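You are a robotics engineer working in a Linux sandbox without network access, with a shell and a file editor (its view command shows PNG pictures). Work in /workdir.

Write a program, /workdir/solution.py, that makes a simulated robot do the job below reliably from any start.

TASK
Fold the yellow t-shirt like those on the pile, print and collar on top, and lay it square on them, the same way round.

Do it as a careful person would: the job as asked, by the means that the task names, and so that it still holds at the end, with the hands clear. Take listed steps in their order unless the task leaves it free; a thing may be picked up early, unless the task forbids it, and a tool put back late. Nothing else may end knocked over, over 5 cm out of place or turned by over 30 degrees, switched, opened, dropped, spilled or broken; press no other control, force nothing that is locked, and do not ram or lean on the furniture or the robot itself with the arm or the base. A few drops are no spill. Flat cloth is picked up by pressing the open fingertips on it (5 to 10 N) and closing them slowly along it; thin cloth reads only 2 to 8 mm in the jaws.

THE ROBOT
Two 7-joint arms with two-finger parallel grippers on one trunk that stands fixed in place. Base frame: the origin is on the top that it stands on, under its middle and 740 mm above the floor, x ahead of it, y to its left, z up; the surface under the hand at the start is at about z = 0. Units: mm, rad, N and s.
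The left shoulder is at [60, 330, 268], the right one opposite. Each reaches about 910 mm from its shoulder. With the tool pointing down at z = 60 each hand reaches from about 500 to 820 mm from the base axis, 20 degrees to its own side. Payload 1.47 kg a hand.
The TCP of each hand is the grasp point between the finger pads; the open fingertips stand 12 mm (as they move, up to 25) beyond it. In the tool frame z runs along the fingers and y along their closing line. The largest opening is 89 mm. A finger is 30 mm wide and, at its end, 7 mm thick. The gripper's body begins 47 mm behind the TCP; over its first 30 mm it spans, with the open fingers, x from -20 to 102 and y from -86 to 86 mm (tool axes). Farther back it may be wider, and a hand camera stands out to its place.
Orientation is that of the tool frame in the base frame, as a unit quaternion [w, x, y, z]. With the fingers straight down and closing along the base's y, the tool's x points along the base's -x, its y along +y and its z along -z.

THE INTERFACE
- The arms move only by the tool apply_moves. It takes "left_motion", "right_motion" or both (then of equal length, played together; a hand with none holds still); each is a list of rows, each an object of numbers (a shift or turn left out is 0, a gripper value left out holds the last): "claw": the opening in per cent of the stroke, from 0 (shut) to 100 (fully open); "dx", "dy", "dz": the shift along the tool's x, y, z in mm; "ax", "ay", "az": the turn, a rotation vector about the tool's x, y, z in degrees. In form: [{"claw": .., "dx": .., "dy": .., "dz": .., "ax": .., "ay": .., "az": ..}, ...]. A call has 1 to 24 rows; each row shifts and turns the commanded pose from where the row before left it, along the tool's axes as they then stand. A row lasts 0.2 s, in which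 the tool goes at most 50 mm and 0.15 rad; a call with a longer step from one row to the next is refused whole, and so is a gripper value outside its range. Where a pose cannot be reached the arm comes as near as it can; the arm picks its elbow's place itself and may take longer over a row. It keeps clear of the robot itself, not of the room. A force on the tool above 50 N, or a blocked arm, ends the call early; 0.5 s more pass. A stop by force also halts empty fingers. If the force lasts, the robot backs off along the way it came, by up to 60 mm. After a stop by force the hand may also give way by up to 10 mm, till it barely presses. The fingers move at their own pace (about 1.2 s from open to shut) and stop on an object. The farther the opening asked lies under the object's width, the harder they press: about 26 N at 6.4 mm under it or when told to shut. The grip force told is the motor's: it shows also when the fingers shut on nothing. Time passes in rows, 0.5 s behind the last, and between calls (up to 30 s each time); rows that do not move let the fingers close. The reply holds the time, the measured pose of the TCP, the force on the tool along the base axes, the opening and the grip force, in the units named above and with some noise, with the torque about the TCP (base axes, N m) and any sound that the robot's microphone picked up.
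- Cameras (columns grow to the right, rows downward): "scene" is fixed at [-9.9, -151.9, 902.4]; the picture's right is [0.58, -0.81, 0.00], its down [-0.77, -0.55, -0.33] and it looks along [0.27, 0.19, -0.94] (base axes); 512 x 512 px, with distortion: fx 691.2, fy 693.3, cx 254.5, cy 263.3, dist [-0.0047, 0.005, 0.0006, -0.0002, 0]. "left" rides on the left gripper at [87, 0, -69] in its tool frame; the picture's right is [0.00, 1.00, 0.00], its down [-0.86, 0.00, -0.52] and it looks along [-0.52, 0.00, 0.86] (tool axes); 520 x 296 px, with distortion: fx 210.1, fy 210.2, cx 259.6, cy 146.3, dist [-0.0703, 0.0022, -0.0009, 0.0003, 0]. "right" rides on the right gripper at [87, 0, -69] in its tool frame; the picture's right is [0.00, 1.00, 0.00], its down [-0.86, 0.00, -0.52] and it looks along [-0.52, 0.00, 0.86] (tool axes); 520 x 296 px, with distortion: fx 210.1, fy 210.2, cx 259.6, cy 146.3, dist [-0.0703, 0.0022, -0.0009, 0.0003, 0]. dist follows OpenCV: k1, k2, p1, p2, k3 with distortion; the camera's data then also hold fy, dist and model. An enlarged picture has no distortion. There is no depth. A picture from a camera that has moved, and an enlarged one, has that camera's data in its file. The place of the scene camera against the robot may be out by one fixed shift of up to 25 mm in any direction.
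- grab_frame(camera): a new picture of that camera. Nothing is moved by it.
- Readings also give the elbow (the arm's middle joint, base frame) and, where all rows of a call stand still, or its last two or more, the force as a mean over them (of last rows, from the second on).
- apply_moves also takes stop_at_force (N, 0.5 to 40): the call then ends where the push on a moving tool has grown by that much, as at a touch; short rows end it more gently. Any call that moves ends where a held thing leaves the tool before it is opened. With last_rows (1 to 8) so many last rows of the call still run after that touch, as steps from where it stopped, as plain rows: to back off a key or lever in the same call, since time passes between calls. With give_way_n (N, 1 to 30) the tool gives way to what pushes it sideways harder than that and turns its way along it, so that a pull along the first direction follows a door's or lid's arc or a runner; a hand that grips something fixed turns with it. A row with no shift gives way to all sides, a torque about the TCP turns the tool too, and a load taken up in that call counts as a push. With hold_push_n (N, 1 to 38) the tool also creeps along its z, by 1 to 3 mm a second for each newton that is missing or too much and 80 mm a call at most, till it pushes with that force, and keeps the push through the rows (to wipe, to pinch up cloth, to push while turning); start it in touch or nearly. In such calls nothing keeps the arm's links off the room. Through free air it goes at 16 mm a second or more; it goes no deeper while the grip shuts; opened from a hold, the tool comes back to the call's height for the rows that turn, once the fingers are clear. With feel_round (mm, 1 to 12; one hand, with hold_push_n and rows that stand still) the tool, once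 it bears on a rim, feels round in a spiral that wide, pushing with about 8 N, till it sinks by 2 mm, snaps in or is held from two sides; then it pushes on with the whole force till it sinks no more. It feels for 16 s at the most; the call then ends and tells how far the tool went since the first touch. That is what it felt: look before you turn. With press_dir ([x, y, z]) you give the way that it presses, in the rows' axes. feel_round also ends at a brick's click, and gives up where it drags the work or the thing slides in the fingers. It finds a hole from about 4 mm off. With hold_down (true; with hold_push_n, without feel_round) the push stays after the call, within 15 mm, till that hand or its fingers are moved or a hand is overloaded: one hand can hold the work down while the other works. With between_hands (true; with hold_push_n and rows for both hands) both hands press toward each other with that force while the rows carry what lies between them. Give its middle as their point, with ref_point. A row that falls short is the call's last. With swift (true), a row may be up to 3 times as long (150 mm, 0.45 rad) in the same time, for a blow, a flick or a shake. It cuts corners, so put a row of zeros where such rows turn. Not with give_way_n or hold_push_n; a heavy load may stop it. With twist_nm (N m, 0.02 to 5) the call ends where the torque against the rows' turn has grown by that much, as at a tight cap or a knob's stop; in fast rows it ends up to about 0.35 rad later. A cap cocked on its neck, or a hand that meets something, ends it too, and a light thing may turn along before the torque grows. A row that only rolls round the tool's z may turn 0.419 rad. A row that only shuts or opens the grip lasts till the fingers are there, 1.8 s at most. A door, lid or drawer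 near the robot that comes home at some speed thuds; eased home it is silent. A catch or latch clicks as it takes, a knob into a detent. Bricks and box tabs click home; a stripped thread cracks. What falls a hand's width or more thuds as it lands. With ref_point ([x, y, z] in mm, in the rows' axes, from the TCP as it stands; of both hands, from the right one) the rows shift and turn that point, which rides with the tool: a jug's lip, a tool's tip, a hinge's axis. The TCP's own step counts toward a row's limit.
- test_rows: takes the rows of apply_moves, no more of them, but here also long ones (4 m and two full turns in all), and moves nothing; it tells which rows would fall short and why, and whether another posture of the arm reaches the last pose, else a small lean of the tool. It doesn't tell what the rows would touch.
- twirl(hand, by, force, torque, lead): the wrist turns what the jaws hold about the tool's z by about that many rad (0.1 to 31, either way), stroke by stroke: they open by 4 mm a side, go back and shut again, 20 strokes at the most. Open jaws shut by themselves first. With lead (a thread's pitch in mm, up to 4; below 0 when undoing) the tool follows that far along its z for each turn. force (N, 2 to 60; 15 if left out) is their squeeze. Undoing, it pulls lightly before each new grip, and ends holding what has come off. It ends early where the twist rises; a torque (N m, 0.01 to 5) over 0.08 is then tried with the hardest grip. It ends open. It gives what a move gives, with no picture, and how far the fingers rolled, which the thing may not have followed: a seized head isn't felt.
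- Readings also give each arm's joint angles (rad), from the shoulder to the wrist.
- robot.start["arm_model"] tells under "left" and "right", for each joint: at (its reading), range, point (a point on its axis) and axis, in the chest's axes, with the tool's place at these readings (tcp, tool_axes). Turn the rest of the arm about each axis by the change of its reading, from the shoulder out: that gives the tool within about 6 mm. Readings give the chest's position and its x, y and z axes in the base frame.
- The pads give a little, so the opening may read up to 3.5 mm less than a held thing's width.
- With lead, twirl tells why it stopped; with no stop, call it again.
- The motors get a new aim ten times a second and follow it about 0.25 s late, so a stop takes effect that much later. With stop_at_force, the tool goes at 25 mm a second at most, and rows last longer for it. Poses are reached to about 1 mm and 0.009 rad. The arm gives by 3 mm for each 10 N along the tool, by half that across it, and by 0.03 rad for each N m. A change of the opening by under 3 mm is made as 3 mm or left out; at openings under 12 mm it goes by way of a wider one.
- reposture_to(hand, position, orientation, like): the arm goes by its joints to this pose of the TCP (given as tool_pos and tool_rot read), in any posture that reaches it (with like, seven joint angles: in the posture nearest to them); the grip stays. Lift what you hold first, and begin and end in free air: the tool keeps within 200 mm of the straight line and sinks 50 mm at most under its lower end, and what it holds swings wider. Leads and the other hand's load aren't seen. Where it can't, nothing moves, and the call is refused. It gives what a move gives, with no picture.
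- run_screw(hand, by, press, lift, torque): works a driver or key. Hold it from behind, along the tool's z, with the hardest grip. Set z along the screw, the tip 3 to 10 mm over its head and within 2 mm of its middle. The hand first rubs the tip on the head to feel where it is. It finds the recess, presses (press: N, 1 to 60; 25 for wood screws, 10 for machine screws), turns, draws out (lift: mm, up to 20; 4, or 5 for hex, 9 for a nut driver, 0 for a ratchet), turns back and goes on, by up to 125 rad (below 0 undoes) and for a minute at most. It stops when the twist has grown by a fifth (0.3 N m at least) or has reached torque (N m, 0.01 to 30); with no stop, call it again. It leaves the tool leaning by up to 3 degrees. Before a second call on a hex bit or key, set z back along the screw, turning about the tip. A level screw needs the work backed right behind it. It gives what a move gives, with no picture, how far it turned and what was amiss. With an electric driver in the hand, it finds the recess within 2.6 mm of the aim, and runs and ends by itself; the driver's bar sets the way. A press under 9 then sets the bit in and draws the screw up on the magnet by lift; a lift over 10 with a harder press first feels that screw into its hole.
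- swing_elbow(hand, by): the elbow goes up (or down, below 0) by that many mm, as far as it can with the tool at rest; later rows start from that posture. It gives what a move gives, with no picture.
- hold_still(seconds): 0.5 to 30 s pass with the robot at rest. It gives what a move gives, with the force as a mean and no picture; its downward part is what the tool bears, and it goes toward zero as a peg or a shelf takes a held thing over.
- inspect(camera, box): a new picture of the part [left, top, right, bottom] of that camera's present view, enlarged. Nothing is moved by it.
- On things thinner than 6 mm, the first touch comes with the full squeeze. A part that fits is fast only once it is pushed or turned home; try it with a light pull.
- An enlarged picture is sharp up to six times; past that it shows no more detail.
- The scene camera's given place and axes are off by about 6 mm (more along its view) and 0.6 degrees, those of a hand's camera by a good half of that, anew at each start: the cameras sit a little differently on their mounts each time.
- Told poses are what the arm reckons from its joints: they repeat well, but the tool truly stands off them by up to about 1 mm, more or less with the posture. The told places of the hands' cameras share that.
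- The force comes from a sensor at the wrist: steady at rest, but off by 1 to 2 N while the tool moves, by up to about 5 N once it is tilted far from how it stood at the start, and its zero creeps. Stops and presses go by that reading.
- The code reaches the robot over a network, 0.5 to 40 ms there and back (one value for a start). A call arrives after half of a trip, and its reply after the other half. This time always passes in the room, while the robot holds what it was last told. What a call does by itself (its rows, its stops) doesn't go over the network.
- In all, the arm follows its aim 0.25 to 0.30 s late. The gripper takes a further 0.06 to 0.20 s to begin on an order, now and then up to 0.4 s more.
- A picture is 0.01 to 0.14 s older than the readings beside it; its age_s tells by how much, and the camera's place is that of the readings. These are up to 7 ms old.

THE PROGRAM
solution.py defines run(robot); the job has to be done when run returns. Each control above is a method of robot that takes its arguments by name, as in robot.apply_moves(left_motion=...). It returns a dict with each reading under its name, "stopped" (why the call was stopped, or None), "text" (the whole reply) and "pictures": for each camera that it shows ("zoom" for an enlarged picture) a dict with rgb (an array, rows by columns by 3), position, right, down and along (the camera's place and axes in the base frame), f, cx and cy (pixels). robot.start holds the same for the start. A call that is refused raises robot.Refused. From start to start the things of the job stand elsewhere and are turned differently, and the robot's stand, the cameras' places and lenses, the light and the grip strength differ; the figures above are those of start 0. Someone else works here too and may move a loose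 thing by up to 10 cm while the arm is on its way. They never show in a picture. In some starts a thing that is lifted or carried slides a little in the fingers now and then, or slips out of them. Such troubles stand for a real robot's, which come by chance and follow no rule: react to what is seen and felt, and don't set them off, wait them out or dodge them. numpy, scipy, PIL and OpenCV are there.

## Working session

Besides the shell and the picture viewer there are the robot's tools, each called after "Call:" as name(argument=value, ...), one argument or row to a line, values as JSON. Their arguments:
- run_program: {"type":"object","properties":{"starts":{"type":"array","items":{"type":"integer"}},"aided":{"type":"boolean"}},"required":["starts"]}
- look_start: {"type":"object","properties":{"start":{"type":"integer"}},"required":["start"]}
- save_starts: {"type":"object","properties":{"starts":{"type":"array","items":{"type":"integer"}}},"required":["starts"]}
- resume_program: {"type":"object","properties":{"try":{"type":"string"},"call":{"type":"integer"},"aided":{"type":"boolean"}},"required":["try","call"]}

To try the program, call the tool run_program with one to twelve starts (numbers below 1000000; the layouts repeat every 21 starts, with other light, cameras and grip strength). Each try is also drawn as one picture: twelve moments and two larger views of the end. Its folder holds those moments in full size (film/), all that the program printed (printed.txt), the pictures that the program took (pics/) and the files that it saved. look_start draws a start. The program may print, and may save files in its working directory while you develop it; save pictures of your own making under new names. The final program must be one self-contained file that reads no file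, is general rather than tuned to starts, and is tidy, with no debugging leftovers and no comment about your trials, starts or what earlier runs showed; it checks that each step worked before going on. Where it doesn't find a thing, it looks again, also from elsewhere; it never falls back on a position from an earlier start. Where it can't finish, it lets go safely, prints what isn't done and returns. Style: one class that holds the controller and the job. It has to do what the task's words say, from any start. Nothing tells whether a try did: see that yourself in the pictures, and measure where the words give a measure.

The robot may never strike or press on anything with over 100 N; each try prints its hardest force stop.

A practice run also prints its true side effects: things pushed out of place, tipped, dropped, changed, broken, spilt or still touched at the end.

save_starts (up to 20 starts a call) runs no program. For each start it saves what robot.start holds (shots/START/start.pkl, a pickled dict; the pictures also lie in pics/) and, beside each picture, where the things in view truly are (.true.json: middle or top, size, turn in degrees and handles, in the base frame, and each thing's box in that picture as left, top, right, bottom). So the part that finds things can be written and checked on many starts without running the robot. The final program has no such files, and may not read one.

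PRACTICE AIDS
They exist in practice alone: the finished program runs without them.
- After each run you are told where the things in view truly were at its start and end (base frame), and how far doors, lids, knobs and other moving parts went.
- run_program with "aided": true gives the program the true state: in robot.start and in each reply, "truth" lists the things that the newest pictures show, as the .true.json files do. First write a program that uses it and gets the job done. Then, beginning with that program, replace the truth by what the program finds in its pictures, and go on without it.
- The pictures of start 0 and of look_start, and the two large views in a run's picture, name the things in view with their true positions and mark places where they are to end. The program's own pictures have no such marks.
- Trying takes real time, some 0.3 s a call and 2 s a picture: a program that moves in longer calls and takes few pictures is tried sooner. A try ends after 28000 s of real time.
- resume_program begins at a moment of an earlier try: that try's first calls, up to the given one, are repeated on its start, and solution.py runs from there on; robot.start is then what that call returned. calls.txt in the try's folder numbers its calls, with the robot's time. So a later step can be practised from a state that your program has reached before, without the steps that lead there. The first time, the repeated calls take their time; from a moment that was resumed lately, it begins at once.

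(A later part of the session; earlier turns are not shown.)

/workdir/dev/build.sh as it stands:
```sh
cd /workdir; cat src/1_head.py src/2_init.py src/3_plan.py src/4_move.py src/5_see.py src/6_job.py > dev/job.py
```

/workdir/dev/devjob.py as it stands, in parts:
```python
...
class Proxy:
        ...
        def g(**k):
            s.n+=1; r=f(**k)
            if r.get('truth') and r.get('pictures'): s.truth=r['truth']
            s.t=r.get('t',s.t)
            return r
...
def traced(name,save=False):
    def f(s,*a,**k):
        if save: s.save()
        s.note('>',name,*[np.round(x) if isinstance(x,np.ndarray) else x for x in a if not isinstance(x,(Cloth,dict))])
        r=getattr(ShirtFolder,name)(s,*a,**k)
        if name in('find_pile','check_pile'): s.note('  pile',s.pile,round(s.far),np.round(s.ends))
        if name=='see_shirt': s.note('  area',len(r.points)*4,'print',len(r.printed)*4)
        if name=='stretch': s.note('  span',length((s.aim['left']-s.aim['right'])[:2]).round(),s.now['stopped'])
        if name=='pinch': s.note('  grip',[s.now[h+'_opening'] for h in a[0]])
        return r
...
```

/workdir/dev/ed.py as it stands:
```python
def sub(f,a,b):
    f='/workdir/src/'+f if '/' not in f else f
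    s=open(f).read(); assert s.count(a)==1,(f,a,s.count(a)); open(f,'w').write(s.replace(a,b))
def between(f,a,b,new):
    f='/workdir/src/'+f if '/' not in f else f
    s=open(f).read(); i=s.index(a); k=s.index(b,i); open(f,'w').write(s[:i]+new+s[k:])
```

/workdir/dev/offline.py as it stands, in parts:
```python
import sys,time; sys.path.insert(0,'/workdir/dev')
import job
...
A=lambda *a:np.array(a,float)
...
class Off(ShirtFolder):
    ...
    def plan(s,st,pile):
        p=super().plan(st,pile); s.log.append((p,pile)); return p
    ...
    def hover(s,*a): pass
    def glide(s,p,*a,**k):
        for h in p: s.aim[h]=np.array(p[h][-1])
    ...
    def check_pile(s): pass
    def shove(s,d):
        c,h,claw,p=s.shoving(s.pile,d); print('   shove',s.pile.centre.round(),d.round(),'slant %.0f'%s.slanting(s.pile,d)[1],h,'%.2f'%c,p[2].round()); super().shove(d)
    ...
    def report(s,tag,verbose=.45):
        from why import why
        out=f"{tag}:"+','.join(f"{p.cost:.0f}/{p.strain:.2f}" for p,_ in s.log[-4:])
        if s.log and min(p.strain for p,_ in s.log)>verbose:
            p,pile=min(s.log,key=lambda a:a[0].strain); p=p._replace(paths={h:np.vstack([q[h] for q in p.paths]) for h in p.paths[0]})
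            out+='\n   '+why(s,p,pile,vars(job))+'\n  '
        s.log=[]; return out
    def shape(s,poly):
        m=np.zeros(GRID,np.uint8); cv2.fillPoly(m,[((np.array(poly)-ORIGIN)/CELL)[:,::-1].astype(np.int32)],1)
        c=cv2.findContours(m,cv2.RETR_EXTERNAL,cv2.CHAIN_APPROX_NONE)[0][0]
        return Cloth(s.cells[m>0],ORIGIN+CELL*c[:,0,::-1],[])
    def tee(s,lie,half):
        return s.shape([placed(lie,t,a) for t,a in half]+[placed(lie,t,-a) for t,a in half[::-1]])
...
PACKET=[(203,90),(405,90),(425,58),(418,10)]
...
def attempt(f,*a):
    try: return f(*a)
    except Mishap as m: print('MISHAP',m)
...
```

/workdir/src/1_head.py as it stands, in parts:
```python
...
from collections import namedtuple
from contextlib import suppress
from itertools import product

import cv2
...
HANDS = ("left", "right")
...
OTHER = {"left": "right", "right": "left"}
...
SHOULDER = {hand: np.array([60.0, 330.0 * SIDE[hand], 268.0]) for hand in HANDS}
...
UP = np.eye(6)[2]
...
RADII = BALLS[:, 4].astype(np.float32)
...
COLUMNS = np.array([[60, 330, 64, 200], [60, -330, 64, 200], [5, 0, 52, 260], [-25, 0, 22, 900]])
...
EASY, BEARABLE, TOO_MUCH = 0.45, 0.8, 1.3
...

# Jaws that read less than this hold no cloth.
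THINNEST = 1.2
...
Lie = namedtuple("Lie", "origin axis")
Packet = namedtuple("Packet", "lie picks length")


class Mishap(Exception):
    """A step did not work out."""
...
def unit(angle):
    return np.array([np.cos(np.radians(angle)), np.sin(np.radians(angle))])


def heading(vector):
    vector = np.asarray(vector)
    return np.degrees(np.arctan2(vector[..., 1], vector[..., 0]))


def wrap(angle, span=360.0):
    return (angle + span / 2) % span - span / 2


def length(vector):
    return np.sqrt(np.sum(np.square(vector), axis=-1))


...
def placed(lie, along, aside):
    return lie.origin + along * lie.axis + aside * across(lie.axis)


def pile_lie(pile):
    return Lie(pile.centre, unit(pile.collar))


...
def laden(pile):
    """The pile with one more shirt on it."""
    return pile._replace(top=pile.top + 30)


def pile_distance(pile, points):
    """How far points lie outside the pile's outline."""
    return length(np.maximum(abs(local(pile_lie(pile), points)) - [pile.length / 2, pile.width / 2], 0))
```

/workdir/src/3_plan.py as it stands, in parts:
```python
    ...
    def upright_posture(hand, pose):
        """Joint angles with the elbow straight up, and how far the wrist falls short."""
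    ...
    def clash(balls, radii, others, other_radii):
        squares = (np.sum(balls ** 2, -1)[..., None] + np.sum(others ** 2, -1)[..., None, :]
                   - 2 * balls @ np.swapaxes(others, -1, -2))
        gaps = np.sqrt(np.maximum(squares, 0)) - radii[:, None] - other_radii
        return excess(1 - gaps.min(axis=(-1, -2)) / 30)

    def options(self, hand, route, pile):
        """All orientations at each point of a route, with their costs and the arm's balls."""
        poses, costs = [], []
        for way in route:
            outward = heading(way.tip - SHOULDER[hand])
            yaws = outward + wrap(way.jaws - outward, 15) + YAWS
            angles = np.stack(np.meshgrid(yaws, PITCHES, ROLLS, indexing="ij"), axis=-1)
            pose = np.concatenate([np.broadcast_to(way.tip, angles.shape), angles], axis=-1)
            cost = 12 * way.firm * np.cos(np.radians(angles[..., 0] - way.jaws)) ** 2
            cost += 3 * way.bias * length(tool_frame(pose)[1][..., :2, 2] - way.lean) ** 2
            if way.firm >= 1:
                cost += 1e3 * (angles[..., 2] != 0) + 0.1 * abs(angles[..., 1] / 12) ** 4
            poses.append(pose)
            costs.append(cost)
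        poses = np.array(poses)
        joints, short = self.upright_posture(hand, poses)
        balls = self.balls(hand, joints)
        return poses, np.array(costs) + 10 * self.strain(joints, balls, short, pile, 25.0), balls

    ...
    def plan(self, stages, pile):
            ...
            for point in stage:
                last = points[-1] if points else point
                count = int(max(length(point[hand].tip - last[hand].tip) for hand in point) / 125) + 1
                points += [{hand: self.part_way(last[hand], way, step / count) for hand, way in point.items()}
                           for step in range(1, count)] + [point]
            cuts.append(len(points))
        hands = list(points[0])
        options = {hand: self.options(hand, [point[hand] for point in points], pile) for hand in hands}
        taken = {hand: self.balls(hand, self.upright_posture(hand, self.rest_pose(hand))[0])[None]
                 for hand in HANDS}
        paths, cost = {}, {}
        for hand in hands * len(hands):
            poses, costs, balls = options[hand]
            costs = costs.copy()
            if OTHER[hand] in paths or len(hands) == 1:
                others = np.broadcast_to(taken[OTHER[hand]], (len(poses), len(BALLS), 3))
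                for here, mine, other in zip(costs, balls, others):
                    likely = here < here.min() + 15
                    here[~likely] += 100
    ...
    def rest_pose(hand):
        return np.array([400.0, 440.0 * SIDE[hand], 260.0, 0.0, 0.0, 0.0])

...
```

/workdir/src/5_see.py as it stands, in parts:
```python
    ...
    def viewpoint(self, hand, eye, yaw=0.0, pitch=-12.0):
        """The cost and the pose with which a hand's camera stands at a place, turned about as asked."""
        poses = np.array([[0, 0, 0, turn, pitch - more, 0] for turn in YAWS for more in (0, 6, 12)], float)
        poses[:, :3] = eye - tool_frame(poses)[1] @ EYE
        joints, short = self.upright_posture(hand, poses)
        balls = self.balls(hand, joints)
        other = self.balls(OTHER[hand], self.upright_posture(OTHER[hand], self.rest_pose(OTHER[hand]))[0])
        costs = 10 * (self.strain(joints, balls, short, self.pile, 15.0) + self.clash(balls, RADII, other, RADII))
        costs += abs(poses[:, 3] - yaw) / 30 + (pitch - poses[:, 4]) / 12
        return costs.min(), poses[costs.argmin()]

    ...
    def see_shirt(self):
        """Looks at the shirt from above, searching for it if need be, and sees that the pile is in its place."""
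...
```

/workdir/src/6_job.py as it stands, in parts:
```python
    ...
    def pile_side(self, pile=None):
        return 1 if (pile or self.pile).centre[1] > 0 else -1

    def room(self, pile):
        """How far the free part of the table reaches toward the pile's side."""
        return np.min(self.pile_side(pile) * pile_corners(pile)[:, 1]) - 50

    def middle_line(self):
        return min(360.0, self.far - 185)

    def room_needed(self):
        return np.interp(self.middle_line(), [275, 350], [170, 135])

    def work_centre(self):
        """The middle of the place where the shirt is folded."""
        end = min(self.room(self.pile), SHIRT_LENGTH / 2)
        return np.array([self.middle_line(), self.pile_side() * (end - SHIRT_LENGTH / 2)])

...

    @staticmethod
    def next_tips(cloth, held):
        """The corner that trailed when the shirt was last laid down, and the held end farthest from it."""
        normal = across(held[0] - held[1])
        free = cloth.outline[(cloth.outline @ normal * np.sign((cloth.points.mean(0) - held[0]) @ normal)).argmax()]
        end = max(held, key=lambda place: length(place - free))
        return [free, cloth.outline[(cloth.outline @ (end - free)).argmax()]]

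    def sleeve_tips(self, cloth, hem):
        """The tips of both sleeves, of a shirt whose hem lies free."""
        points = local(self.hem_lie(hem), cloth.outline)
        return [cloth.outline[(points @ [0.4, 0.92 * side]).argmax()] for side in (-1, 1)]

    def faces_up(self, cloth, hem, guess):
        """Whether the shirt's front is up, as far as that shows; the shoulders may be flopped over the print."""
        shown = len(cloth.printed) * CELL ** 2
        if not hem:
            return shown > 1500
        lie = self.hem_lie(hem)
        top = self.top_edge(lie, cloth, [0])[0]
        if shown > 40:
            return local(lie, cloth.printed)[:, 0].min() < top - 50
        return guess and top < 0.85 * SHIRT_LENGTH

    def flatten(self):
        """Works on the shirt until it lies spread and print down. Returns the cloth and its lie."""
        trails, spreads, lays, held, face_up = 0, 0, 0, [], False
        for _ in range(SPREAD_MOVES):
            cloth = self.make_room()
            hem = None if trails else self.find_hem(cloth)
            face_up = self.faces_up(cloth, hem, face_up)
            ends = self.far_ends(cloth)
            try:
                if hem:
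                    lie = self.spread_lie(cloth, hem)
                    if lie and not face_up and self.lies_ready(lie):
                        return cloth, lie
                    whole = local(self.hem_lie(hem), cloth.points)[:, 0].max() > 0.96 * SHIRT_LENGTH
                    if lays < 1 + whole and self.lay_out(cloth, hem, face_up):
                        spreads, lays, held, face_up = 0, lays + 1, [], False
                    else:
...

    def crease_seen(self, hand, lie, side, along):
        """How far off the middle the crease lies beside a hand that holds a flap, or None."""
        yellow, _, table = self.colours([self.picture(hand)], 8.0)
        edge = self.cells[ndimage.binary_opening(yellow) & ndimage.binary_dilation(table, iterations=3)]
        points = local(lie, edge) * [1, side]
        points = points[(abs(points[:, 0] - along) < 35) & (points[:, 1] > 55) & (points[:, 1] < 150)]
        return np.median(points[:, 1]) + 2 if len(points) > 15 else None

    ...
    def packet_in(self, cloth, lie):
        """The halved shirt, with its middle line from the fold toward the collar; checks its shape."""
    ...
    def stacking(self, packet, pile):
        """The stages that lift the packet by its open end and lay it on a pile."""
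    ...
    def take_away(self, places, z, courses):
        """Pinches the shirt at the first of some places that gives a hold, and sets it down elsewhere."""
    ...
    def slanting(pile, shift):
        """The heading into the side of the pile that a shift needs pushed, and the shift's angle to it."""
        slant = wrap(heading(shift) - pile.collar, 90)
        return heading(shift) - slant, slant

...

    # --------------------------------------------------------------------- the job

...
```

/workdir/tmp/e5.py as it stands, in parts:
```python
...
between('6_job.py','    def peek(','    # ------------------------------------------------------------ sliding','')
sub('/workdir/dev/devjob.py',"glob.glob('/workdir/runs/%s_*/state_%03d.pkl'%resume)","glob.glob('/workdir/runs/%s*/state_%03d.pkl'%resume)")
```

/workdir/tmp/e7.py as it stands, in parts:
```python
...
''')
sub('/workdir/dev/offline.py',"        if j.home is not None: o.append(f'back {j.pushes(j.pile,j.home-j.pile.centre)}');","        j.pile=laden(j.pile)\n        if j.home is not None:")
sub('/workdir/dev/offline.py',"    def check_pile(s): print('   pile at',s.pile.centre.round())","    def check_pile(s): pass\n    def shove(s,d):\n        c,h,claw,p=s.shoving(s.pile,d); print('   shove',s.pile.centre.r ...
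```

```bash
cd /workdir; pkill -f offline.py; cat > tmp/e8.py <<'E'
import sys; sys.path.insert(0,'dev')
from ed import *
between('6_job.py','    @staticmethod\n    def slanting(','    # --------------------------------------------------------------------- the job','''    @staticmethod
    def slid(pile, cells):
        """The pile when it is moved by whole steps along its length and its width."""
        steps = PUSH_STEP * np.asarray(cells)
        return pile._replace(centre=pile.centre + steps @ [unit(pile.collar), unit(pile.collar + 90)])

    def pushes(self, pile, cloth=None):
        """The ways to push squarely on a side of the pile, each with the steps from here at which it works."""
        cells = np.array(list(product(range(-26, 27), repeat=2)))
        x, y = self.slid(pile, cells).centre.T
        moved = self.slid(pile, cells[:, None])
        gaps = (pile_distance(moved, COLUMNS[:, :2]) - COLUMNS[:, 2]).min(-1)
        free = (gaps >= min(gaps[len(cells) // 2] - 1, 10)) & (x > 170) & (x <= max(self.far - 115, pile.centre[0]))
        free &= (y > self.ends[0] + 150) & (y < self.ends[1] - 150)
        if cloth:
            gaps = pile_distance(moved, cloth.outline[::4]).min(-1)
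            free &= gaps >= min(gaps[len(cells) // 2] - 1, 25)
        cells, ways = cells[free], []
        for hand, face, (back, lean, cost) in product(HANDS, range(4), LEANS):
            step, yaw = unit(90 * face).round().astype(int), pile.collar + 90 * face
            touch = pile.centre - ((pile.length, pile.width)[face % 2] / 2 + 9) * unit(yaw)
            pose = np.array([*touch, 15 * np.sin(np.radians(lean)) - 7, yaw + 180 * back, lean * (2 * back - 1), 0])
            strain = 0.0
            for start in (cells - step, cells):
                poses = self.outward(hand, pose + np.pad(self.slid(pile, start).centre - pile.centre, ((0, 0), (0, 4))))
                strain = np.maximum(strain, self.lone_strain(hand, poses, self.slid(pile, cells[:, None])))
            ways.append(Push(hand, pose, step, cost, set(map(tuple, cells[strain < EASY].tolist()))))
        return ways

    @staticmethod
    def outward(hand, poses):
        """The same poses, with their yaws counted from the way in which the arm reaches out."""
        reach = heading(poses[..., :2] - SHOULDER[hand][:2])
        return poses + np.multiply.outer(reach + wrap(poses[..., 3] - reach) - poses[..., 3], np.eye(6)[3])

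    @staticmethod
    def routes(pushes, starts, sense):
        """The places that pushes lead to (sense 1) or come from (-1), each with its cost and the first push."""
        found, queue = {}, sorted((cost, cell, ()) for cell, cost in starts.items())
        while queue:
            cost, cell, first = heappop(queue)
            if cell in found:
                continue
            found[cell] = cost, first
            for index, push in enumerate(pushes):
                (along, aside), count, there = (sense * push.step).tolist(), 0, cell
                while there in push.works:
                    if there not in found:
                        heappush(queue, (cost + 1 + push.cost + count / 25, there, first or (index, count)))
                    there, count = (there[0] + along, there[1] + aside), count + 1
        return found

    def shove(self, push, count):
        """Pushes the pile by its lowest shirt with both open fingers, and sees where it went."""
        forward = np.r_[(self.slid(self.pile, push.step).centre - self.pile.centre) / PUSH_STEP, 0, 0, 0, 0]
        hand, touch = push.hand, self.outward(push.hand, push.pose)
        self.home = self.pile.centre if self.home is None else self.home
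        self.hover({hand: [touch - 25 * forward + 120 * UP]}, 100)
        self.glide({hand: [touch - 22 * forward]}, 30)
        with suppress(Mishap):
            self.glide({hand: [touch + count * PUSH_STEP * forward]}, 18, stop_at_force=25)
        end = self.aim[hand]
        for _ in range(2):
            with suppress(Mishap):
                self.glide({hand: [end - 18 * forward, end - 25 * forward + 130 * UP]}, 30)
                break
        self.pile = self.pile._replace(centre=self.pile.centre + (end - touch)[:2])
        self.check_pile()

    def homing(self, cell):
        """The cost of leaving the pile at a place."""
        home = self.pile.centre if self.home is None else self.home
        return (length(self.slid(self.pile, cell).centre - home) / 20) ** 2

    def can_stack(self, pile):
        """Whether both hands reach over a pile with ease."""
        picks = np.array([[pile.length - 15, aside] for aside in (-76, 76)])
        _, _, lift, lay, retreat = self.stacking(Packet(pile_lie(pile), picks, pile.length + 10), pile)
        return self.plan([lift[-1:], lay, retreat], pile).strain < EASY

    def slide_pile(self, cloth):
        """Makes one push toward a place for the pile that is beside the work and within reach of both hands.

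        Returns False if there is no such place from which it can also be pushed back.
        """
        pushes = self.pushes(self.pile, cloth)
        there = self.routes(pushes, {(0, 0): 0.0}, 1)
        homes = {cell: self.homing(cell) for cell in product(range(-26, 27), repeat=2) if self.homing(cell) < 3}
        back = self.routes(self.pushes(laden(self.pile)), homes, -1)
        options, tried = [], []
        for cell in there.keys() & back.keys() - {(0, 0)}:
            moved = self.slid(self.pile, cell)
            off = length(moved.centre - [min(360.0, self.far - 135), 350 * self.pile_side(moved)])
            if self.room(moved) >= self.room_needed() + 10 and off < 200:
                options.append((there[cell][0] + back[cell][0] + off / 100, cell))
        for _, cell in sorted(options):
            if all(length(np.subtract(cell, other)) > 1.5 for other in tried):
                tried.append(cell)
                if self.can_stack(self.slid(self.pile, cell)):
                    index, count = there[cell][1]
                    self.shove(pushes[index], count)
                    return True
        return False

    def make_room(self):
        """Slides the pile off the work place if it stands there. Returns the cloth as it then lies."""
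        for _ in range(7):
            cloth = self.see_shirt()
            if self.room(self.pile) >= self.room_needed() - 10:
                return cloth
            if not self.slide_pile(cloth):
                aside = np.sign(self.pile.centre[1] - self.spot[1])
                goal = np.array([self.middle_line(), self.pile.centre[1] + 330 * aside])
                self.take_away([self.spot], 0.0, [[(goal, 520), (goal, 70)]])
        raise Mishap("there is no room to fold")

    def bring_pile(self, cloth, packet):
        """Sees where the pile is, and slides it nearer if both hands cannot reach it."""
        self.check_pile()
        for _ in range(5):
            if self.plan(self.stacking(packet, self.pile), self.pile).strain < 0.6 or not self.slide_pile(cloth):
                return

    def return_pile(self):
        """Slides the pile back to where it stood."""
        for _ in range(6):
            if self.homing((0, 0)) < 1:
                return
            pushes = self.pushes(self.pile)
            there = self.routes(pushes, {(0, 0): 0.0}, 1)
            first = there[min(there, key=lambda cell: there[cell][0] + self.homing(cell))][1]
            if not first:
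                break
            self.shove(pushes[first[0]], first[1])
        if length(self.home - self.pile.centre) > 42:
            raise Mishap("the pile is not back in its place")

''')
sub('6_job.py','''            if self.homing((0, 0)) < 1:''','''            if self.home is None or self.homing((0, 0)) < 1:''')
sub('1_head.py','from contextlib import suppress\n','from contextlib import suppress\nfrom heapq import heappop, heappush\n')
sub('1_head.py','''# Jaws that read less''','''# The pile is pushed by whole steps. Ways to lean against it: camera behind or not, lean, cost.
PUSH_STEP = 20.0
LEANS = ((1, 24, 0.0), (0, 24, 0.1), (1, 15, 0.15), (0, 34, 0.2), (0, 15, 0.3), (1, 7, 0.6))

# Jaws that read less''')
sub('1_head.py','''Packet = namedtuple("Packet", "lie picks length")
''','''Packet = namedtuple("Packet", "lie picks length")
Push = namedtuple("Push", "hand pose step cost works")
''')
sub('1_head.py','pile.top + 30)','pile.top + 33)')
sub('3_plan.py','''    def options(self, hand, route, pile):''','''    def lone_strain(self, hand, poses, pile, caution=0.0):
        """The strain of one arm in poses, while the other one rests."""
        joints, short = self.upright_posture(hand, poses)
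        balls = self.balls(hand, joints)
        return self.strain(joints, balls, short, pile, caution) + self.clash(balls, RADII, self.resting(OTHER[hand]), RADII)

    def resting(self, hand):
        return self.balls(hand, self.upright_posture(hand, self.rest_pose(hand))[0])

    def options(self, hand, route, pile):''')
sub('3_plan.py','''        taken = {hand: self.balls(hand, self.upright_posture(hand, self.rest_pose(hand))[0])[None]
                 for hand in HANDS}
''','''        taken = {hand: self.resting(hand)[None] for hand in HANDS}
''')
between('5_see.py','''        joints, short = self.upright_posture(hand, poses)
        balls = self.balls(hand, joints)
        other =''','''        return costs.min(), poses[costs.argmin()]''','''        costs = 10 * self.lone_strain(hand, poses, self.pile, 15.0)
        costs += abs(poses[:, 3] - yaw) / 30 + (pitch - poses[:, 4]) / 12
''')
between('/workdir/dev/offline.py',"    def shove(s,d):","    def crease_seen","""    def shove(s,p,n):
        a=s.pile.centre; super().shove(p,n); print('   shove',a.round(),s.pile.centre.round(),p.hand,p.pose[3:5].round())
""")
sub('/workdir/dev/devjob.py',"if not isinstance(x,(Cloth,dict))])","if not isinstance(x,(Cloth,dict,Push,Packet))],*[x[:3] for x in a if isinstance(x,Push)])")
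E
python3 tmp/e8.py && bash dev/build.sh; cat > dev/slides.py <<'E'
import sys; sys.path.insert(0,'/workdir/dev')
from offline import *
for k in map(int,sys.argv[1:]):
    t=time.time(); j=Off(k); s=j.pile_side(); print('==',k,j.pile.centre,j.pile.collar)
    hy={1:200,8:180}.get(k,j.pile.centre[1]-s*330); j.heap=j.shape([A(280,hy)+110*unit(a) for a in range(0,360,30)]); j.spot=A(280,hy); j.see_shirt=lambda:j.heap
    def ta(pl,z,g): g=g[0][0][0]; j.heap=j.shape([g+110*unit(a) for a in range(0,360,30)]); j.spot=g; print('   aside',g)
    j.take_away=ta; attempt(j.make_room); s=j.pile_side(); w=j.work_centre(); lie=Lie(w-A(0,s*212),A(0,s)); j.note=lambda *a:0
    l3=Lie(placed(lie,400,0),-lie.axis); c=j.tee(l3,PACKET); pk=j.packet_in(c._replace(printed=np.tile(placed(l3,270,0),(1000,1))),l3); j.bring_pile(c,pk); j.log=[]; attempt(j.stack,pk); print('  ',j.report('stack',9))
    j.pile=laden(j.pile); attempt(j.return_pile); print('   %.0fs'%(time.time()-t),flush=True)
E
(timeout 500 python3 dev/slides.py 1 9 2 5 6 > tmp/o1.txt 2>&1 &) ; timeout 500 python3 dev/slides.py 13 10 8 16 19 20 | cut -c1-150; sleep 5; cat tmp/o1.txt | cut -c1-150
```

```text
== 13 [213. 640.] 173.0
   shove [213. 640.] [392. 618.] left [533.  24.]
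   shove [392. 618.] [360. 360.] left [443.  24.]
   stack:15/0.08
   shove [360. 360.] [389. 598.] left [443. -34.]
   shove [389. 598.] [211. 620.] left [353.  15.]
   11s
== 10 [277. 111.] 169.0
   shove [277. 111.] [323. 347.] left [619.  24.]
   stack:19/0.03
   shove [323. 347.] [277. 111.] left [439.  24.]
   6s
== 8 [ 259. -148.] 28.0
   shove [ 259. -148.] [ 362. -342.] right [478.  24.]
   stack:13/0.04
   shove [ 362. -342.] [ 259. -148.] right [298.  24.]
   7s
== 16 [268. 455.] 170.0
   shove [268. 455.] [265. 435.] left [440.  24.]
   stack:32/0.07
   7s
== 19 [274. 281.] 172.0
   shove [274. 281.] [282. 340.] left [622.  24.]
   stack:22/0.06
   shove [282. 340.] [274. 281.] left [442.  24.]
   5s
== 20 [263.  88.] -165.0
   shove [263.  88.] [289.  -9.] right [105.  24.]
   shove [289.  -9.] [385.  17.] left [195.   7.]
   shove [385.  17.] [303. 326.] left [285.  24.]
   stack:22/0.08
   shove [303. 326.] [360. 114.] left [-75. -34.]
   shove [360. 114.] [263.  88.] left [15. 24.]
   9s
== 1 [204. -80.] -14.0
   aside [ 360. -410.]
   shove [204. -80.] [306. 328.] left [256.   7.]
   stack:30/0.51
   shove [306. 328.] [248.  95.] left [436.  24.]
   shove [248.  95.] [204. -80.] right [436.  24.]
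   11s
== 9 [290. 692.] 165.0
MISHAP the arms cannot reach
   stack:9607/201.34
   left strain 0.00 at [232 786  79  75   0 -24] q [ 1.38  0.26  0.    2.12 -0.56  0.87  0.46] short 0 rear -18 front 260
   right strain 201.34 at [167 646  79  78 -48   4] q [ 1.46  1.48  0.    0.4  -0.    0.42  0.06] short 83 rear -18 front 217
   gap -61 [108, 0, 8] [186 798 179  75   0 -12] [146 651 179  45 -60  36]
  
   4s
== 2 [221. 534.] -179.0
   stack:69/0.51
   2s
== 5 [326. 253.] -150.0
   shove [326. 253.] [306. 288.] left [300.  24.]
   shove [306. 288.] [375. 328.] right [210.  24.]
   stack:24/0.05
   shove [375. 328.] [395. 293.] left [120.  24.]
   shove [395. 293.] [326. 253.] left [30. 15.]
   9s
== 6 [218. 549.] 151.0
   shove [218. 549.] [375. 462.] left [511.  24.]
   shove [375. 462.] [358. 471.] left [331.  24.]
   shove [358. 471.] [375. 462.] left [511.  24.]
   shove [375. 462.] [358. 471.] left [331.  24.]
   shove [358. 471.] [375. 462.] left [511.  24.]
   stack:28/0.65
   shove [375. 462.] [218. 549.] left [331.  24.]
   18s
```

```bash
cd /workdir; ls; wc -l src/*.py; cat solution.py; cat src/1_head.py src/2_init.py
```

```text
dev
pics
runs
shots
solution.py
src
start0
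tmp
  178 src/1_head.py
   17 src/2_init.py
  239 src/3_plan.py
  204 src/4_move.py
  293 src/5_see.py
  603 src/6_job.py
 1534 total
import sys; sys.path.insert(0,'/workdir/dev')
from devjob import *
def run(robot):
    j=Dev(robot,('040',174))
    try:
        lie=j.extra['lie']
        cloth=j.see_closely(placed(lie,SHIRT_LENGTH/5,0))
        packet=j.packet_in(cloth,Lie(lie.origin,-lie.axis))
        j.stack(packet)
        j.note(j.lies_square()); j.save()
        j.hover({'left':[j.viewpoint('left',above(j.pile.centre+[60,-260],250),60,-50)[1]]},100); j.snap('left',above(j.pile.centre,60))
    except Exception: j.note(traceback.format_exc())
    j.rest()
"""Spreads a crumpled t-shirt, folds it with two hands and lays it on the pile.

Lengths are in mm and angles in degrees, but for joint angles (rad). A pose is
[x, y, z, yaw, pitch, roll] of the shut fingertips; at zero angles the fingers
point down and the hand's camera is on the far side.
"""
from collections import namedtuple
from contextlib import suppress
from heapq import heappop, heappush
from itertools import product

import cv2
import numpy as np
from scipy import ndimage
from scipy.spatial.transform import Rotation

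HANDS = ("left", "right")
SIDE = {"left": 1, "right": -1}
OTHER = {"left": "right", "right": "left"}

# The arms. The left one counts joints 1, 3, 5 and 7 the other way round.
SHOULDER = {hand: np.array([60.0, 330.0 * SIDE[hand], 268.0]) for hand in HANDS}
SENSE = {"left": np.array([-1, 1, -1, 1, -1, 1, -1]), "right": np.ones(7)}
LINKS = np.array([[0, 0, 0], [0, 0, 0], [52.5, 0, 293], [-77.5, 0, 342.5],
                  [0, 0, 0], [-76, 0, 0], [0, 0, 247]])
FLANGE = np.diag([-1.0, -1.0, 1.0])
JOINT_LOW = np.array([-2.5, -1.7, -2.5, 0.9, -2.0, 0.35, -2.8])
JOINT_HIGH = np.array([2.5, 1.8, 2.5, 2.9, 2.0, 2.5, 2.8])
JOINT_MIDDLE = (JOINT_LOW + JOINT_HIGH) / 2
FINGER, STROKE = 25.0, 89.0
UP = np.eye(6)[2]

# Balls that cover an arm: link, centre in that link's axes, radius.
BALLS = np.array([
    [2, 0, 0, 0, 78], [2, 0, 0, 110, 60], [2, 10, 0, 205, 58], [3, 0, 0, 0, 62],
    [3, -60, 0, 85, 55], [3, -77, 0, 170, 48], [3, -77, 0, 255, 50], [5, 0, 0, 0, 55],
    [6, 0, 0, 0, 50], [6, 0, 0, 65, 46], [6, 0, 20, 130, 42], [6, 0, -20, 130, 42],
    [6, 0, 42, 188, 24], [6, 0, -42, 188, 24], [6, -50, 0, 140, 24], [6, -85, 0, 175, 26]])
RADII = BALLS[:, 4].astype(np.float32)
WRIST = 7

# Upright things on the table (x, y, radius, height) and how far the arms may swing.
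COLUMNS = np.array([[60, 330, 64, 200], [60, -330, 64, 200], [5, 0, 52, 260], [-25, 0, 22, 900]])
REAR_LIMIT, FRONT_LIMIT, SIDE_ROOM, TABLE_DEPTH = -150.0, 665.0, 250.0, 730.0

# The tool orientations among which a path is chosen.
YAWS = np.arange(-180, 181, 15.0)
PITCHES = np.arange(-60, 61, 12.0)
ROLLS = np.arange(-36, 37, 12.0)

# Strains: what is sought in placing things, what a plan may have, and where a move is given up.
EASY, BEARABLE, TOO_MUCH = 0.45, 0.8, 1.3

# Sights from which a hand's camera is calibrated: its way aside from the print, its height, yaw and pitch.
SIGHTS = ((0, 470, -75, -24), (0, 470, 75, -24), (0, 270, 0, -30), (150, 400, 0, -42), (-150, 540, 0, -12))
EYE = np.array([87.0, 0.0, -69.0 - FINGER])

# The grid on which pictures are laid flat.
CELL = 2.0
ORIGIN = np.array([0.0, -960.0])
GRID = (360, 1060)

# The shirt: its length, the width of its body, and the cloth that a fold's bend takes up.
SHIRT_LENGTH, SHIRT_WIDTH = 425.0, 318.0
SIDE_BEND, MIDDLE_BEND = 18.0, 30.0

# How often the job is begun anew before it is given up, and the moves to spread the shirt each time.
ROUNDS, SPREAD_MOVES = 4, 18

# The pile is pushed by whole steps. Ways to lean against it: camera behind or not, lean, cost.
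PUSH_STEP = 20.0
LEANS = ((1, 24, 0.0), (0, 24, 0.1), (1, 15, 0.15), (0, 34, 0.2), (0, 15, 0.3), (1, 7, 0.6))

# Jaws that read less than this hold no cloth.
THINNEST = 1.2

# Where along the folded strip its edges are measured.
ROWS = np.arange(30.0, 390.0, 10.0)

# A point of a route: the fingertips' place, the heading of the closing line and
# the horizontal direction of the fingers, each with its weight. A firm closing
# line (1 or more) is also kept level.
Way = namedtuple("Way", "tip jaws firm lean bias", defaults=(0.0, 0.0, (0.0, 0.0), 1.0))
Plan = namedtuple("Plan", "cost strain paths")
Pile = namedtuple("Pile", "centre collar length width top mark", defaults=((0.0, 0.0),))
Cloth = namedtuple("Cloth", "points outline printed")
Lie = namedtuple("Lie", "origin axis")
Packet = namedtuple("Packet", "lie picks length")
Push = namedtuple("Push", "hand pose step cost works")


class Mishap(Exception):
    """A step did not work out."""


class Miss(Mishap):
    """The fingers shut beside the cloth, which lies much as before."""


def unit(angle):
    return np.array([np.cos(np.radians(angle)), np.sin(np.radians(angle))])


def heading(vector):
    vector = np.asarray(vector)
    return np.degrees(np.arctan2(vector[..., 1], vector[..., 0]))


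def wrap(angle, span=360.0):
    return (angle + span / 2) % span - span / 2


def length(vector):
    return np.sqrt(np.sum(np.square(vector), axis=-1))


def direction(vector):
    return vector / (length(vector)[..., None] + 1e-9)


def across(vector):
    return np.array([-vector[1], vector[0]])


def above(point, z):
    return np.array([point[0], point[1], z], float)


def excess(amount):
    return np.square(np.maximum(amount, 0))


def spin(axis, angle):
    """Rotation matrices about one coordinate axis; angle in rad."""
    first, second = (axis + 1) % 3, (axis + 2) % 3
    matrix = np.zeros(np.shape(angle) + (3, 3))
    matrix[..., axis, axis] = 1
    matrix[..., first, first] = matrix[..., second, second] = np.cos(angle)
    matrix[..., second, first] = np.sin(angle)
    matrix[..., first, second] = -matrix[..., second, first]
    return matrix


def tool_frame(pose):
    """The TCP and the tool's axes of a pose."""
    yaw, pitch, roll = np.moveaxis(np.radians(pose[..., 3:]), -1, 0)
    axes = spin(2, yaw) @ spin(1, pitch) @ spin(0, roll + np.pi)
    return pose[..., :3] - FINGER * axes[..., 2], axes


def local(lie, points):
    """Points as seen from the middle of the hem: toward the collar, and to the left of that."""
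    return (points - lie.origin) @ np.array([lie.axis, across(lie.axis)]).T


def placed(lie, along, aside):
    return lie.origin + along * lie.axis + aside * across(lie.axis)


def pile_lie(pile):
    return Lie(pile.centre, unit(pile.collar))


def pile_corners(pile, margin=0.0):
    return np.array([placed(pile_lie(pile), a * (pile.length / 2 + margin), b * (pile.width / 2 + margin))
                     for a, b in ((1, 1), (1, -1), (-1, -1), (-1, 1))])


def laden(pile):
    """The pile with one more shirt on it."""
    return pile._replace(top=pile.top + 33)


def pile_distance(pile, points):
    """How far points lie outside the pile's outline."""
    return length(np.maximum(abs(local(pile_lie(pile), points)) - [pile.length / 2, pile.width / 2], 0))


class ShirtFolder:
    """The controller of both arms, and the job."""

    def __init__(self, robot):
        self.robot = robot
        self.now = robot.hold_still(seconds=0.5)
        self.aim = {hand: self.measured(hand) for hand in HANDS}
        self.cells = ORIGIN + CELL * np.moveaxis(np.indices(GRID), 0, -1)
        self.far, self.ends = 600.0, (-400.0, 600.0)
        self.mounts = {}
        self.pile = None
        self.home = None
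        self.spot = np.array([330.0, 0.0])
        self.holding = set()
        self.misses = 0
        self.stacked = False
```

```bash
cd /workdir; cat src/3_plan.py
```

```text
    # ------------------------------------------------------------------ kinematics

    @staticmethod
    def chain(hand, joints):
        """The place and the axes of each link, and the TCP."""
        axes, place = np.eye(3), SHOULDER[hand] + np.zeros(joints.shape[:-1] + (3,))
        places, turns = [], []
        for index, link in enumerate(LINKS):
            axes = axes @ spin(2 - index % 2, joints[..., index])
            places.append(place)
            turns.append(axes)
            place = place + axes @ link
        return places, turns, place

    def balls(self, hand, joints):
        places, turns, _ = self.chain(hand, joints)
        return np.stack([places[link] + turns[link] @ np.array(centre, float)
                         for link, *centre, _ in BALLS], axis=-2).astype(np.float32)

    @staticmethod
    def upright_posture(hand, pose):
        """Joint angles with the elbow straight up, and how far the wrist falls short."""
        tcp, axes = tool_frame(pose)
        along = axes[..., 2]
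        hub = tcp - LINKS[6, 2] * along - SHOULDER[hand]
        upper, fore = length(LINKS[2]), length(LINKS[3])
        upper_kink, fore_kink = np.arctan2(LINKS[2:4, 0], LINKS[2:4, 2])
        forearm, wrist = hub * [1, 1, 0], hub
        for _ in range(5):
            before = wrist
            wrist = hub + LINKS[5, 0] * direction(forearm - along * np.sum(forearm * along, -1)[..., None])
            span = length(wrist)
            swing = np.arctan2(wrist[..., 1], wrist[..., 0])
            bend = np.arccos(np.clip((span ** 2 - upper ** 2 - fore ** 2) / (2 * upper * fore), -1, 1))
            rise = np.arccos(np.clip((upper ** 2 + span ** 2 - fore ** 2) / (2 * upper * span), -1, 1))
            shoulder = np.arctan2(length(wrist[..., :2]), wrist[..., 2]) - rise - upper_kink
            elbow = bend + upper_kink - fore_kink
            frame = spin(2, swing) @ spin(1, shoulder + elbow)
            forearm = frame[..., 2]
        rest = np.swapaxes(frame, -1, -2) @ axes @ FLANGE
        twist = swing - np.radians(pose[..., 3])
        twist = twist + wrap(np.arctan2(rest[..., 2, 1], -rest[..., 2, 0]) - twist, 2 * np.pi)
        joints = np.stack([swing, shoulder, 0 * swing, elbow, np.arctan2(rest[..., 1, 2], rest[..., 0, 2]),
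                           np.arccos(np.clip(rest[..., 2, 2], -1, 1)), twist], axis=-1)
        return joints, np.maximum(span - upper - fore, 0) + length(wrist - before)

    def track(self, hand, joints, poses):
        """The joint angles through which the arm's own controller follows poses."""
        states = []
        for tcp, axes in zip(*tool_frame(poses)):
            for _ in range(2):
                places, turns, now = self.chain(hand, joints)
                miss = axes @ FLANGE @ turns[6].T
                miss = np.r_[(tcp - now) / 300, (miss - miss.T)[[2, 0, 1], [1, 2, 0]] / 2]
                pins = np.array([turn[:, 2 - index % 2] for index, turn in enumerate(turns)])
                rates = np.hstack([np.cross(pins, now - places) / 300, pins])
                step = rates @ np.linalg.solve(rates.T @ rates + 1e-4 * np.eye(6), miss)
                joints = joints + np.clip(step, -0.3, 0.3)
            states.append(joints)
        return np.array(states)

    # -------------------------------------------------------------------- planning

    def strain(self, joints, balls, short, pile, caution=0.0):
        """Zero well inside all limits, about one at a joint's end or at a touch."""
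        x, y, z = np.moveaxis(balls, -1, 0)
        gaps = [x - min(REAR_LIMIT, self.far - TABLE_DEPTH) - caution, FRONT_LIMIT - x, z + 8,
                y - self.ends[0] + SIDE_ROOM, self.ends[1] + SIDE_ROOM - y]
        for *place, radius, height in COLUMNS:
            aside = np.maximum(np.hypot(x - place[0], y - place[1]) - radius, 0)
            gaps.append(np.hypot(aside, np.maximum(z - height, 0)))
            gaps[-1][..., :2] = 1e3
        if pile is not None:
            gaps.append(np.hypot(pile_distance(pile, balls[..., :2]), np.maximum(z - pile.top, 0)) + 8)
        room = excess(1 - (np.min(gaps, axis=0) - RADII) / 25).max(-1)
        own = self.clash(balls[..., WRIST:, :], RADII[WRIST:], balls[..., :2, :], RADII[:2] - 20)
        ends = excess(np.maximum(JOINT_LOW - joints, joints - JOINT_HIGH) / 0.25).sum(-1)
        return room + own + ends + excess(short / 6)

    @staticmethod
    def clash(balls, radii, others, other_radii):
        squares = (np.sum(balls ** 2, -1)[..., None] + np.sum(others ** 2, -1)[..., None, :]
                   - 2 * balls @ np.swapaxes(others, -1, -2))
        gaps = np.sqrt(np.maximum(squares, 0)) - radii[:, None] - other_radii
        return excess(1 - gaps.min(axis=(-1, -2)) / 30)

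    def lone_strain(self, hand, poses, pile, caution=0.0):
        """The strain of one arm in poses, while the other one rests."""
        joints, short = self.upright_posture(hand, poses)
        balls = self.balls(hand, joints)
        return self.strain(joints, balls, short, pile, caution) + self.clash(balls, RADII, self.resting(OTHER[hand]), RADII)

    def resting(self, hand):
        return self.balls(hand, self.upright_posture(hand, self.rest_pose(hand))[0])

    def options(self, hand, route, pile):
        """All orientations at each point of a route, with their costs and the arm's balls."""
        poses, costs = [], []
        for way in route:
            outward = heading(way.tip - SHOULDER[hand])
            yaws = outward + wrap(way.jaws - outward, 15) + YAWS
            angles = np.stack(np.meshgrid(yaws, PITCHES, ROLLS, indexing="ij"), axis=-1)
            pose = np.concatenate([np.broadcast_to(way.tip, angles.shape), angles], axis=-1)
            cost = 12 * way.firm * np.cos(np.radians(angles[..., 0] - way.jaws)) ** 2
            cost += 3 * way.bias * length(tool_frame(pose)[1][..., :2, 2] - way.lean) ** 2
            if way.firm >= 1:
                cost += 1e3 * (angles[..., 2] != 0) + 0.1 * abs(angles[..., 1] / 12) ** 4
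            poses.append(pose)
            costs.append(cost)
        poses = np.array(poses)
        joints, short = self.upright_posture(hand, poses)
        balls = self.balls(hand, joints)
        return poses, np.array(costs) + 10 * self.strain(joints, balls, short, pile, 25.0), balls

    @staticmethod
    def cheapest(poses, costs):
        """The cheapest sequence of orientations: its cost and its indices."""
        def turning(step, axis):
            before, after = (np.moveaxis(poses[k, ..., 3 + axis], axis, 0)[:, 0, 0] for k in (step - 1, step))
            way = length(poses[step, 0, 0, 0, :3] - poses[step - 1, 0, 0, 0, :3])
            return (after[:, None] - before) ** 2 * (0.02, 0.05, 0.05)[axis] / (way + 30)

        totals = [costs[0]]
        for step in range(1, len(poses)):
            total = totals[-1]
            for axis in range(3):
                total = (np.moveaxis(total, axis, -1)[..., None, :] + turning(step, axis)).min(-1)
                total = np.moveaxis(total, -1, axis)
            totals.append(total + costs[step])
        picks = [np.unravel_index(totals[-1].argmin(), totals[-1].shape)]
        for step in range(len(poses) - 1, 0, -1):
            total = totals[step - 1] + sum(np.ix_(*[turning(step, axis)[picks[0][axis]] for axis in range(3)]))
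            picks.insert(0, np.unravel_index(total.argmin(), total.shape))
        return totals[-1].min(), (np.arange(len(poses)), *np.transpose(picks))

    @staticmethod
    def subdivide(paths, pace):
        """Cuts paths of equal length into steps that one row can make."""
        poses = np.array(list(paths.values()))
        parts = [poses[:, :1]]
        for start, end in zip(np.moveaxis(poses[:, :-1], 1, 0), np.moveaxis(poses[:, 1:], 1, 0)):
            change = end - start
            turn = np.hypot(abs(change[:, 3]) + abs(change[:, 5]) * 0.9, change[:, 4]).max()
            turn = max(turn, np.hypot(change[:, 3], abs(change[:, 4]) + abs(change[:, 5])).max())
            count = int(max(length(change[:, :3]).max() / pace, turn / 8.0, 0.01) + 0.999)
            parts.append(start[:, None] + change[:, None] * np.arange(1, count + 1)[:, None] / count)
        return dict(zip(paths, np.concatenate(parts, axis=1)))

    @staticmethod
    def part_way(start, end, share):
        return end._replace(tip=start.tip + share * (end.tip - start.tip), firm=min(start.firm, end.firm),
                            jaws=start.jaws + share * wrap(end.jaws - start.jaws, 180))

    def plan(self, stages, pile):
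        """Chooses the orientations for stages, each a list of points {hand: Way}.

        An arm that has no part in them is taken to rest.
        """
        points, cuts = [], []
        for stage in stages:
            for point in stage:
                last = points[-1] if points else point
                count = int(max(length(point[hand].tip - last[hand].tip) for hand in point) / 125) + 1
                points += [{hand: self.part_way(last[hand], way, step / count) for hand, way in point.items()}
                           for step in range(1, count)] + [point]
            cuts.append(len(points))
        hands = list(points[0])
        options = {hand: self.options(hand, [point[hand] for point in points], pile) for hand in hands}
        taken = {hand: self.resting(hand)[None] for hand in HANDS}
        paths, cost = {}, {}
        for hand in hands * len(hands):
            poses, costs, balls = options[hand]
            costs = costs.copy()
            if OTHER[hand] in paths or len(hands) == 1:
                others = np.broadcast_to(taken[OTHER[hand]], (len(poses), len(BALLS), 3))
                for here, mine, other in zip(costs, balls, others):
                    likely = here < here.min() + 15
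                    here[~likely] += 100
                    here[likely] += 10 * self.clash(mine[likely], RADII, other, RADII)
            cost[hand], picks = self.cheapest(poses, costs)
            paths[hand], taken[hand] = poses[picks], balls[picks]
        strain = 0.0
        for hand, poses in self.subdivide(paths, 50).items():
            joints, short = self.upright_posture(hand, poses)
            taken[hand] = self.balls(hand, joints)
            strain = np.maximum(strain, self.strain(joints, taken[hand], short, pile))
        strain = np.maximum(strain, self.clash(taken["left"], RADII, taken["right"], RADII)).max()
        parts = [{hand: path[start:end] for hand, path in paths.items()} for start, end in zip([0] + cuts, cuts)]
        return Plan(sum(cost.values()) + 10 * strain, strain, parts)

    def best_plan(self, choices, pile):
        """The first easy plan among the choices, else the cheapest bearable one."""
        plans = []
        for stages in choices:
            plans.append(self.plan(stages, pile))
            if plans[-1].strain < 0.2 and plans[-1].cost < 10:
                break
        plans = [plan for plan in plans if plan.strain < BEARABLE]
        if not plans:
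            raise Mishap("the arms cannot reach")
        return min(plans, key=lambda plan: plan.cost).paths

    @staticmethod
    def rest_pose(hand):
        return np.array([400.0, 440.0 * SIDE[hand], 260.0, 0.0, 0.0, 0.0])

    @staticmethod
    def pair(centre, z, line, span, jaws=(90, 90), firm=0.1, lean=(0.0, 0.0), bias=1.0):
        """Both hands on a level line, which heads from the right one to the left one."""
        return {hand: Way(above(centre + SIDE[hand] * span / 2 * unit(line), z), line + turn, firm, lean, bias)
                for hand, turn in zip(HANDS, jaws)}

    def wheel(self, centres, z, lines, span):
        """Both hands going from one centre to another while their line turns."""
        count = int(max(abs(lines[1] - lines[0]) / 30, length(centres[1] - centres[0]) / 125)) + 2
        return [self.pair(centre, z, line, span, firm=0.3)
                for centre, line in zip(np.linspace(*centres, count), np.linspace(*lines, count))]

    @staticmethod
    def approach(spots, z=0.0):
        """The two points of a pinch: a hover and the spots {hand: (place, closing line)}."""
        middle = np.mean([place for place, _ in spots.values()], axis=0)
        hover = {}
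        for hand, (place, jaws) in spots.items():
            reach = place + direction(place - middle) * max(125 - length(place - middle), 0) - SHOULDER[hand][:2]
            over = SHOULDER[hand][:2] + direction(reach) * np.clip(length(reach), 230, 730)
            hover[hand] = Way(above(over, z + 110), jaws, 0.3)
        return [hover, {hand: Way(above(place, z), jaws, 1.0) for hand, (place, jaws) in spots.items()}]

    @staticmethod
    def leaving(point, away=(0.0, 0.0), rise=35.0):
        """The two points by which opened fingers draw up and off the cloth."""
        return [{hand: way._replace(tip=way.tip + above(away, rise)) for hand, way in point.items()},
                {hand: Way(way.tip + above(away, 100), way.jaws, bias=0.3) for hand, way in point.items()}]

    @staticmethod
    def shifted(paths, shifts):
        return {hand: path + np.r_[shifts[hand], 0, 0, 0, 0] for hand, path in paths.items()}
```

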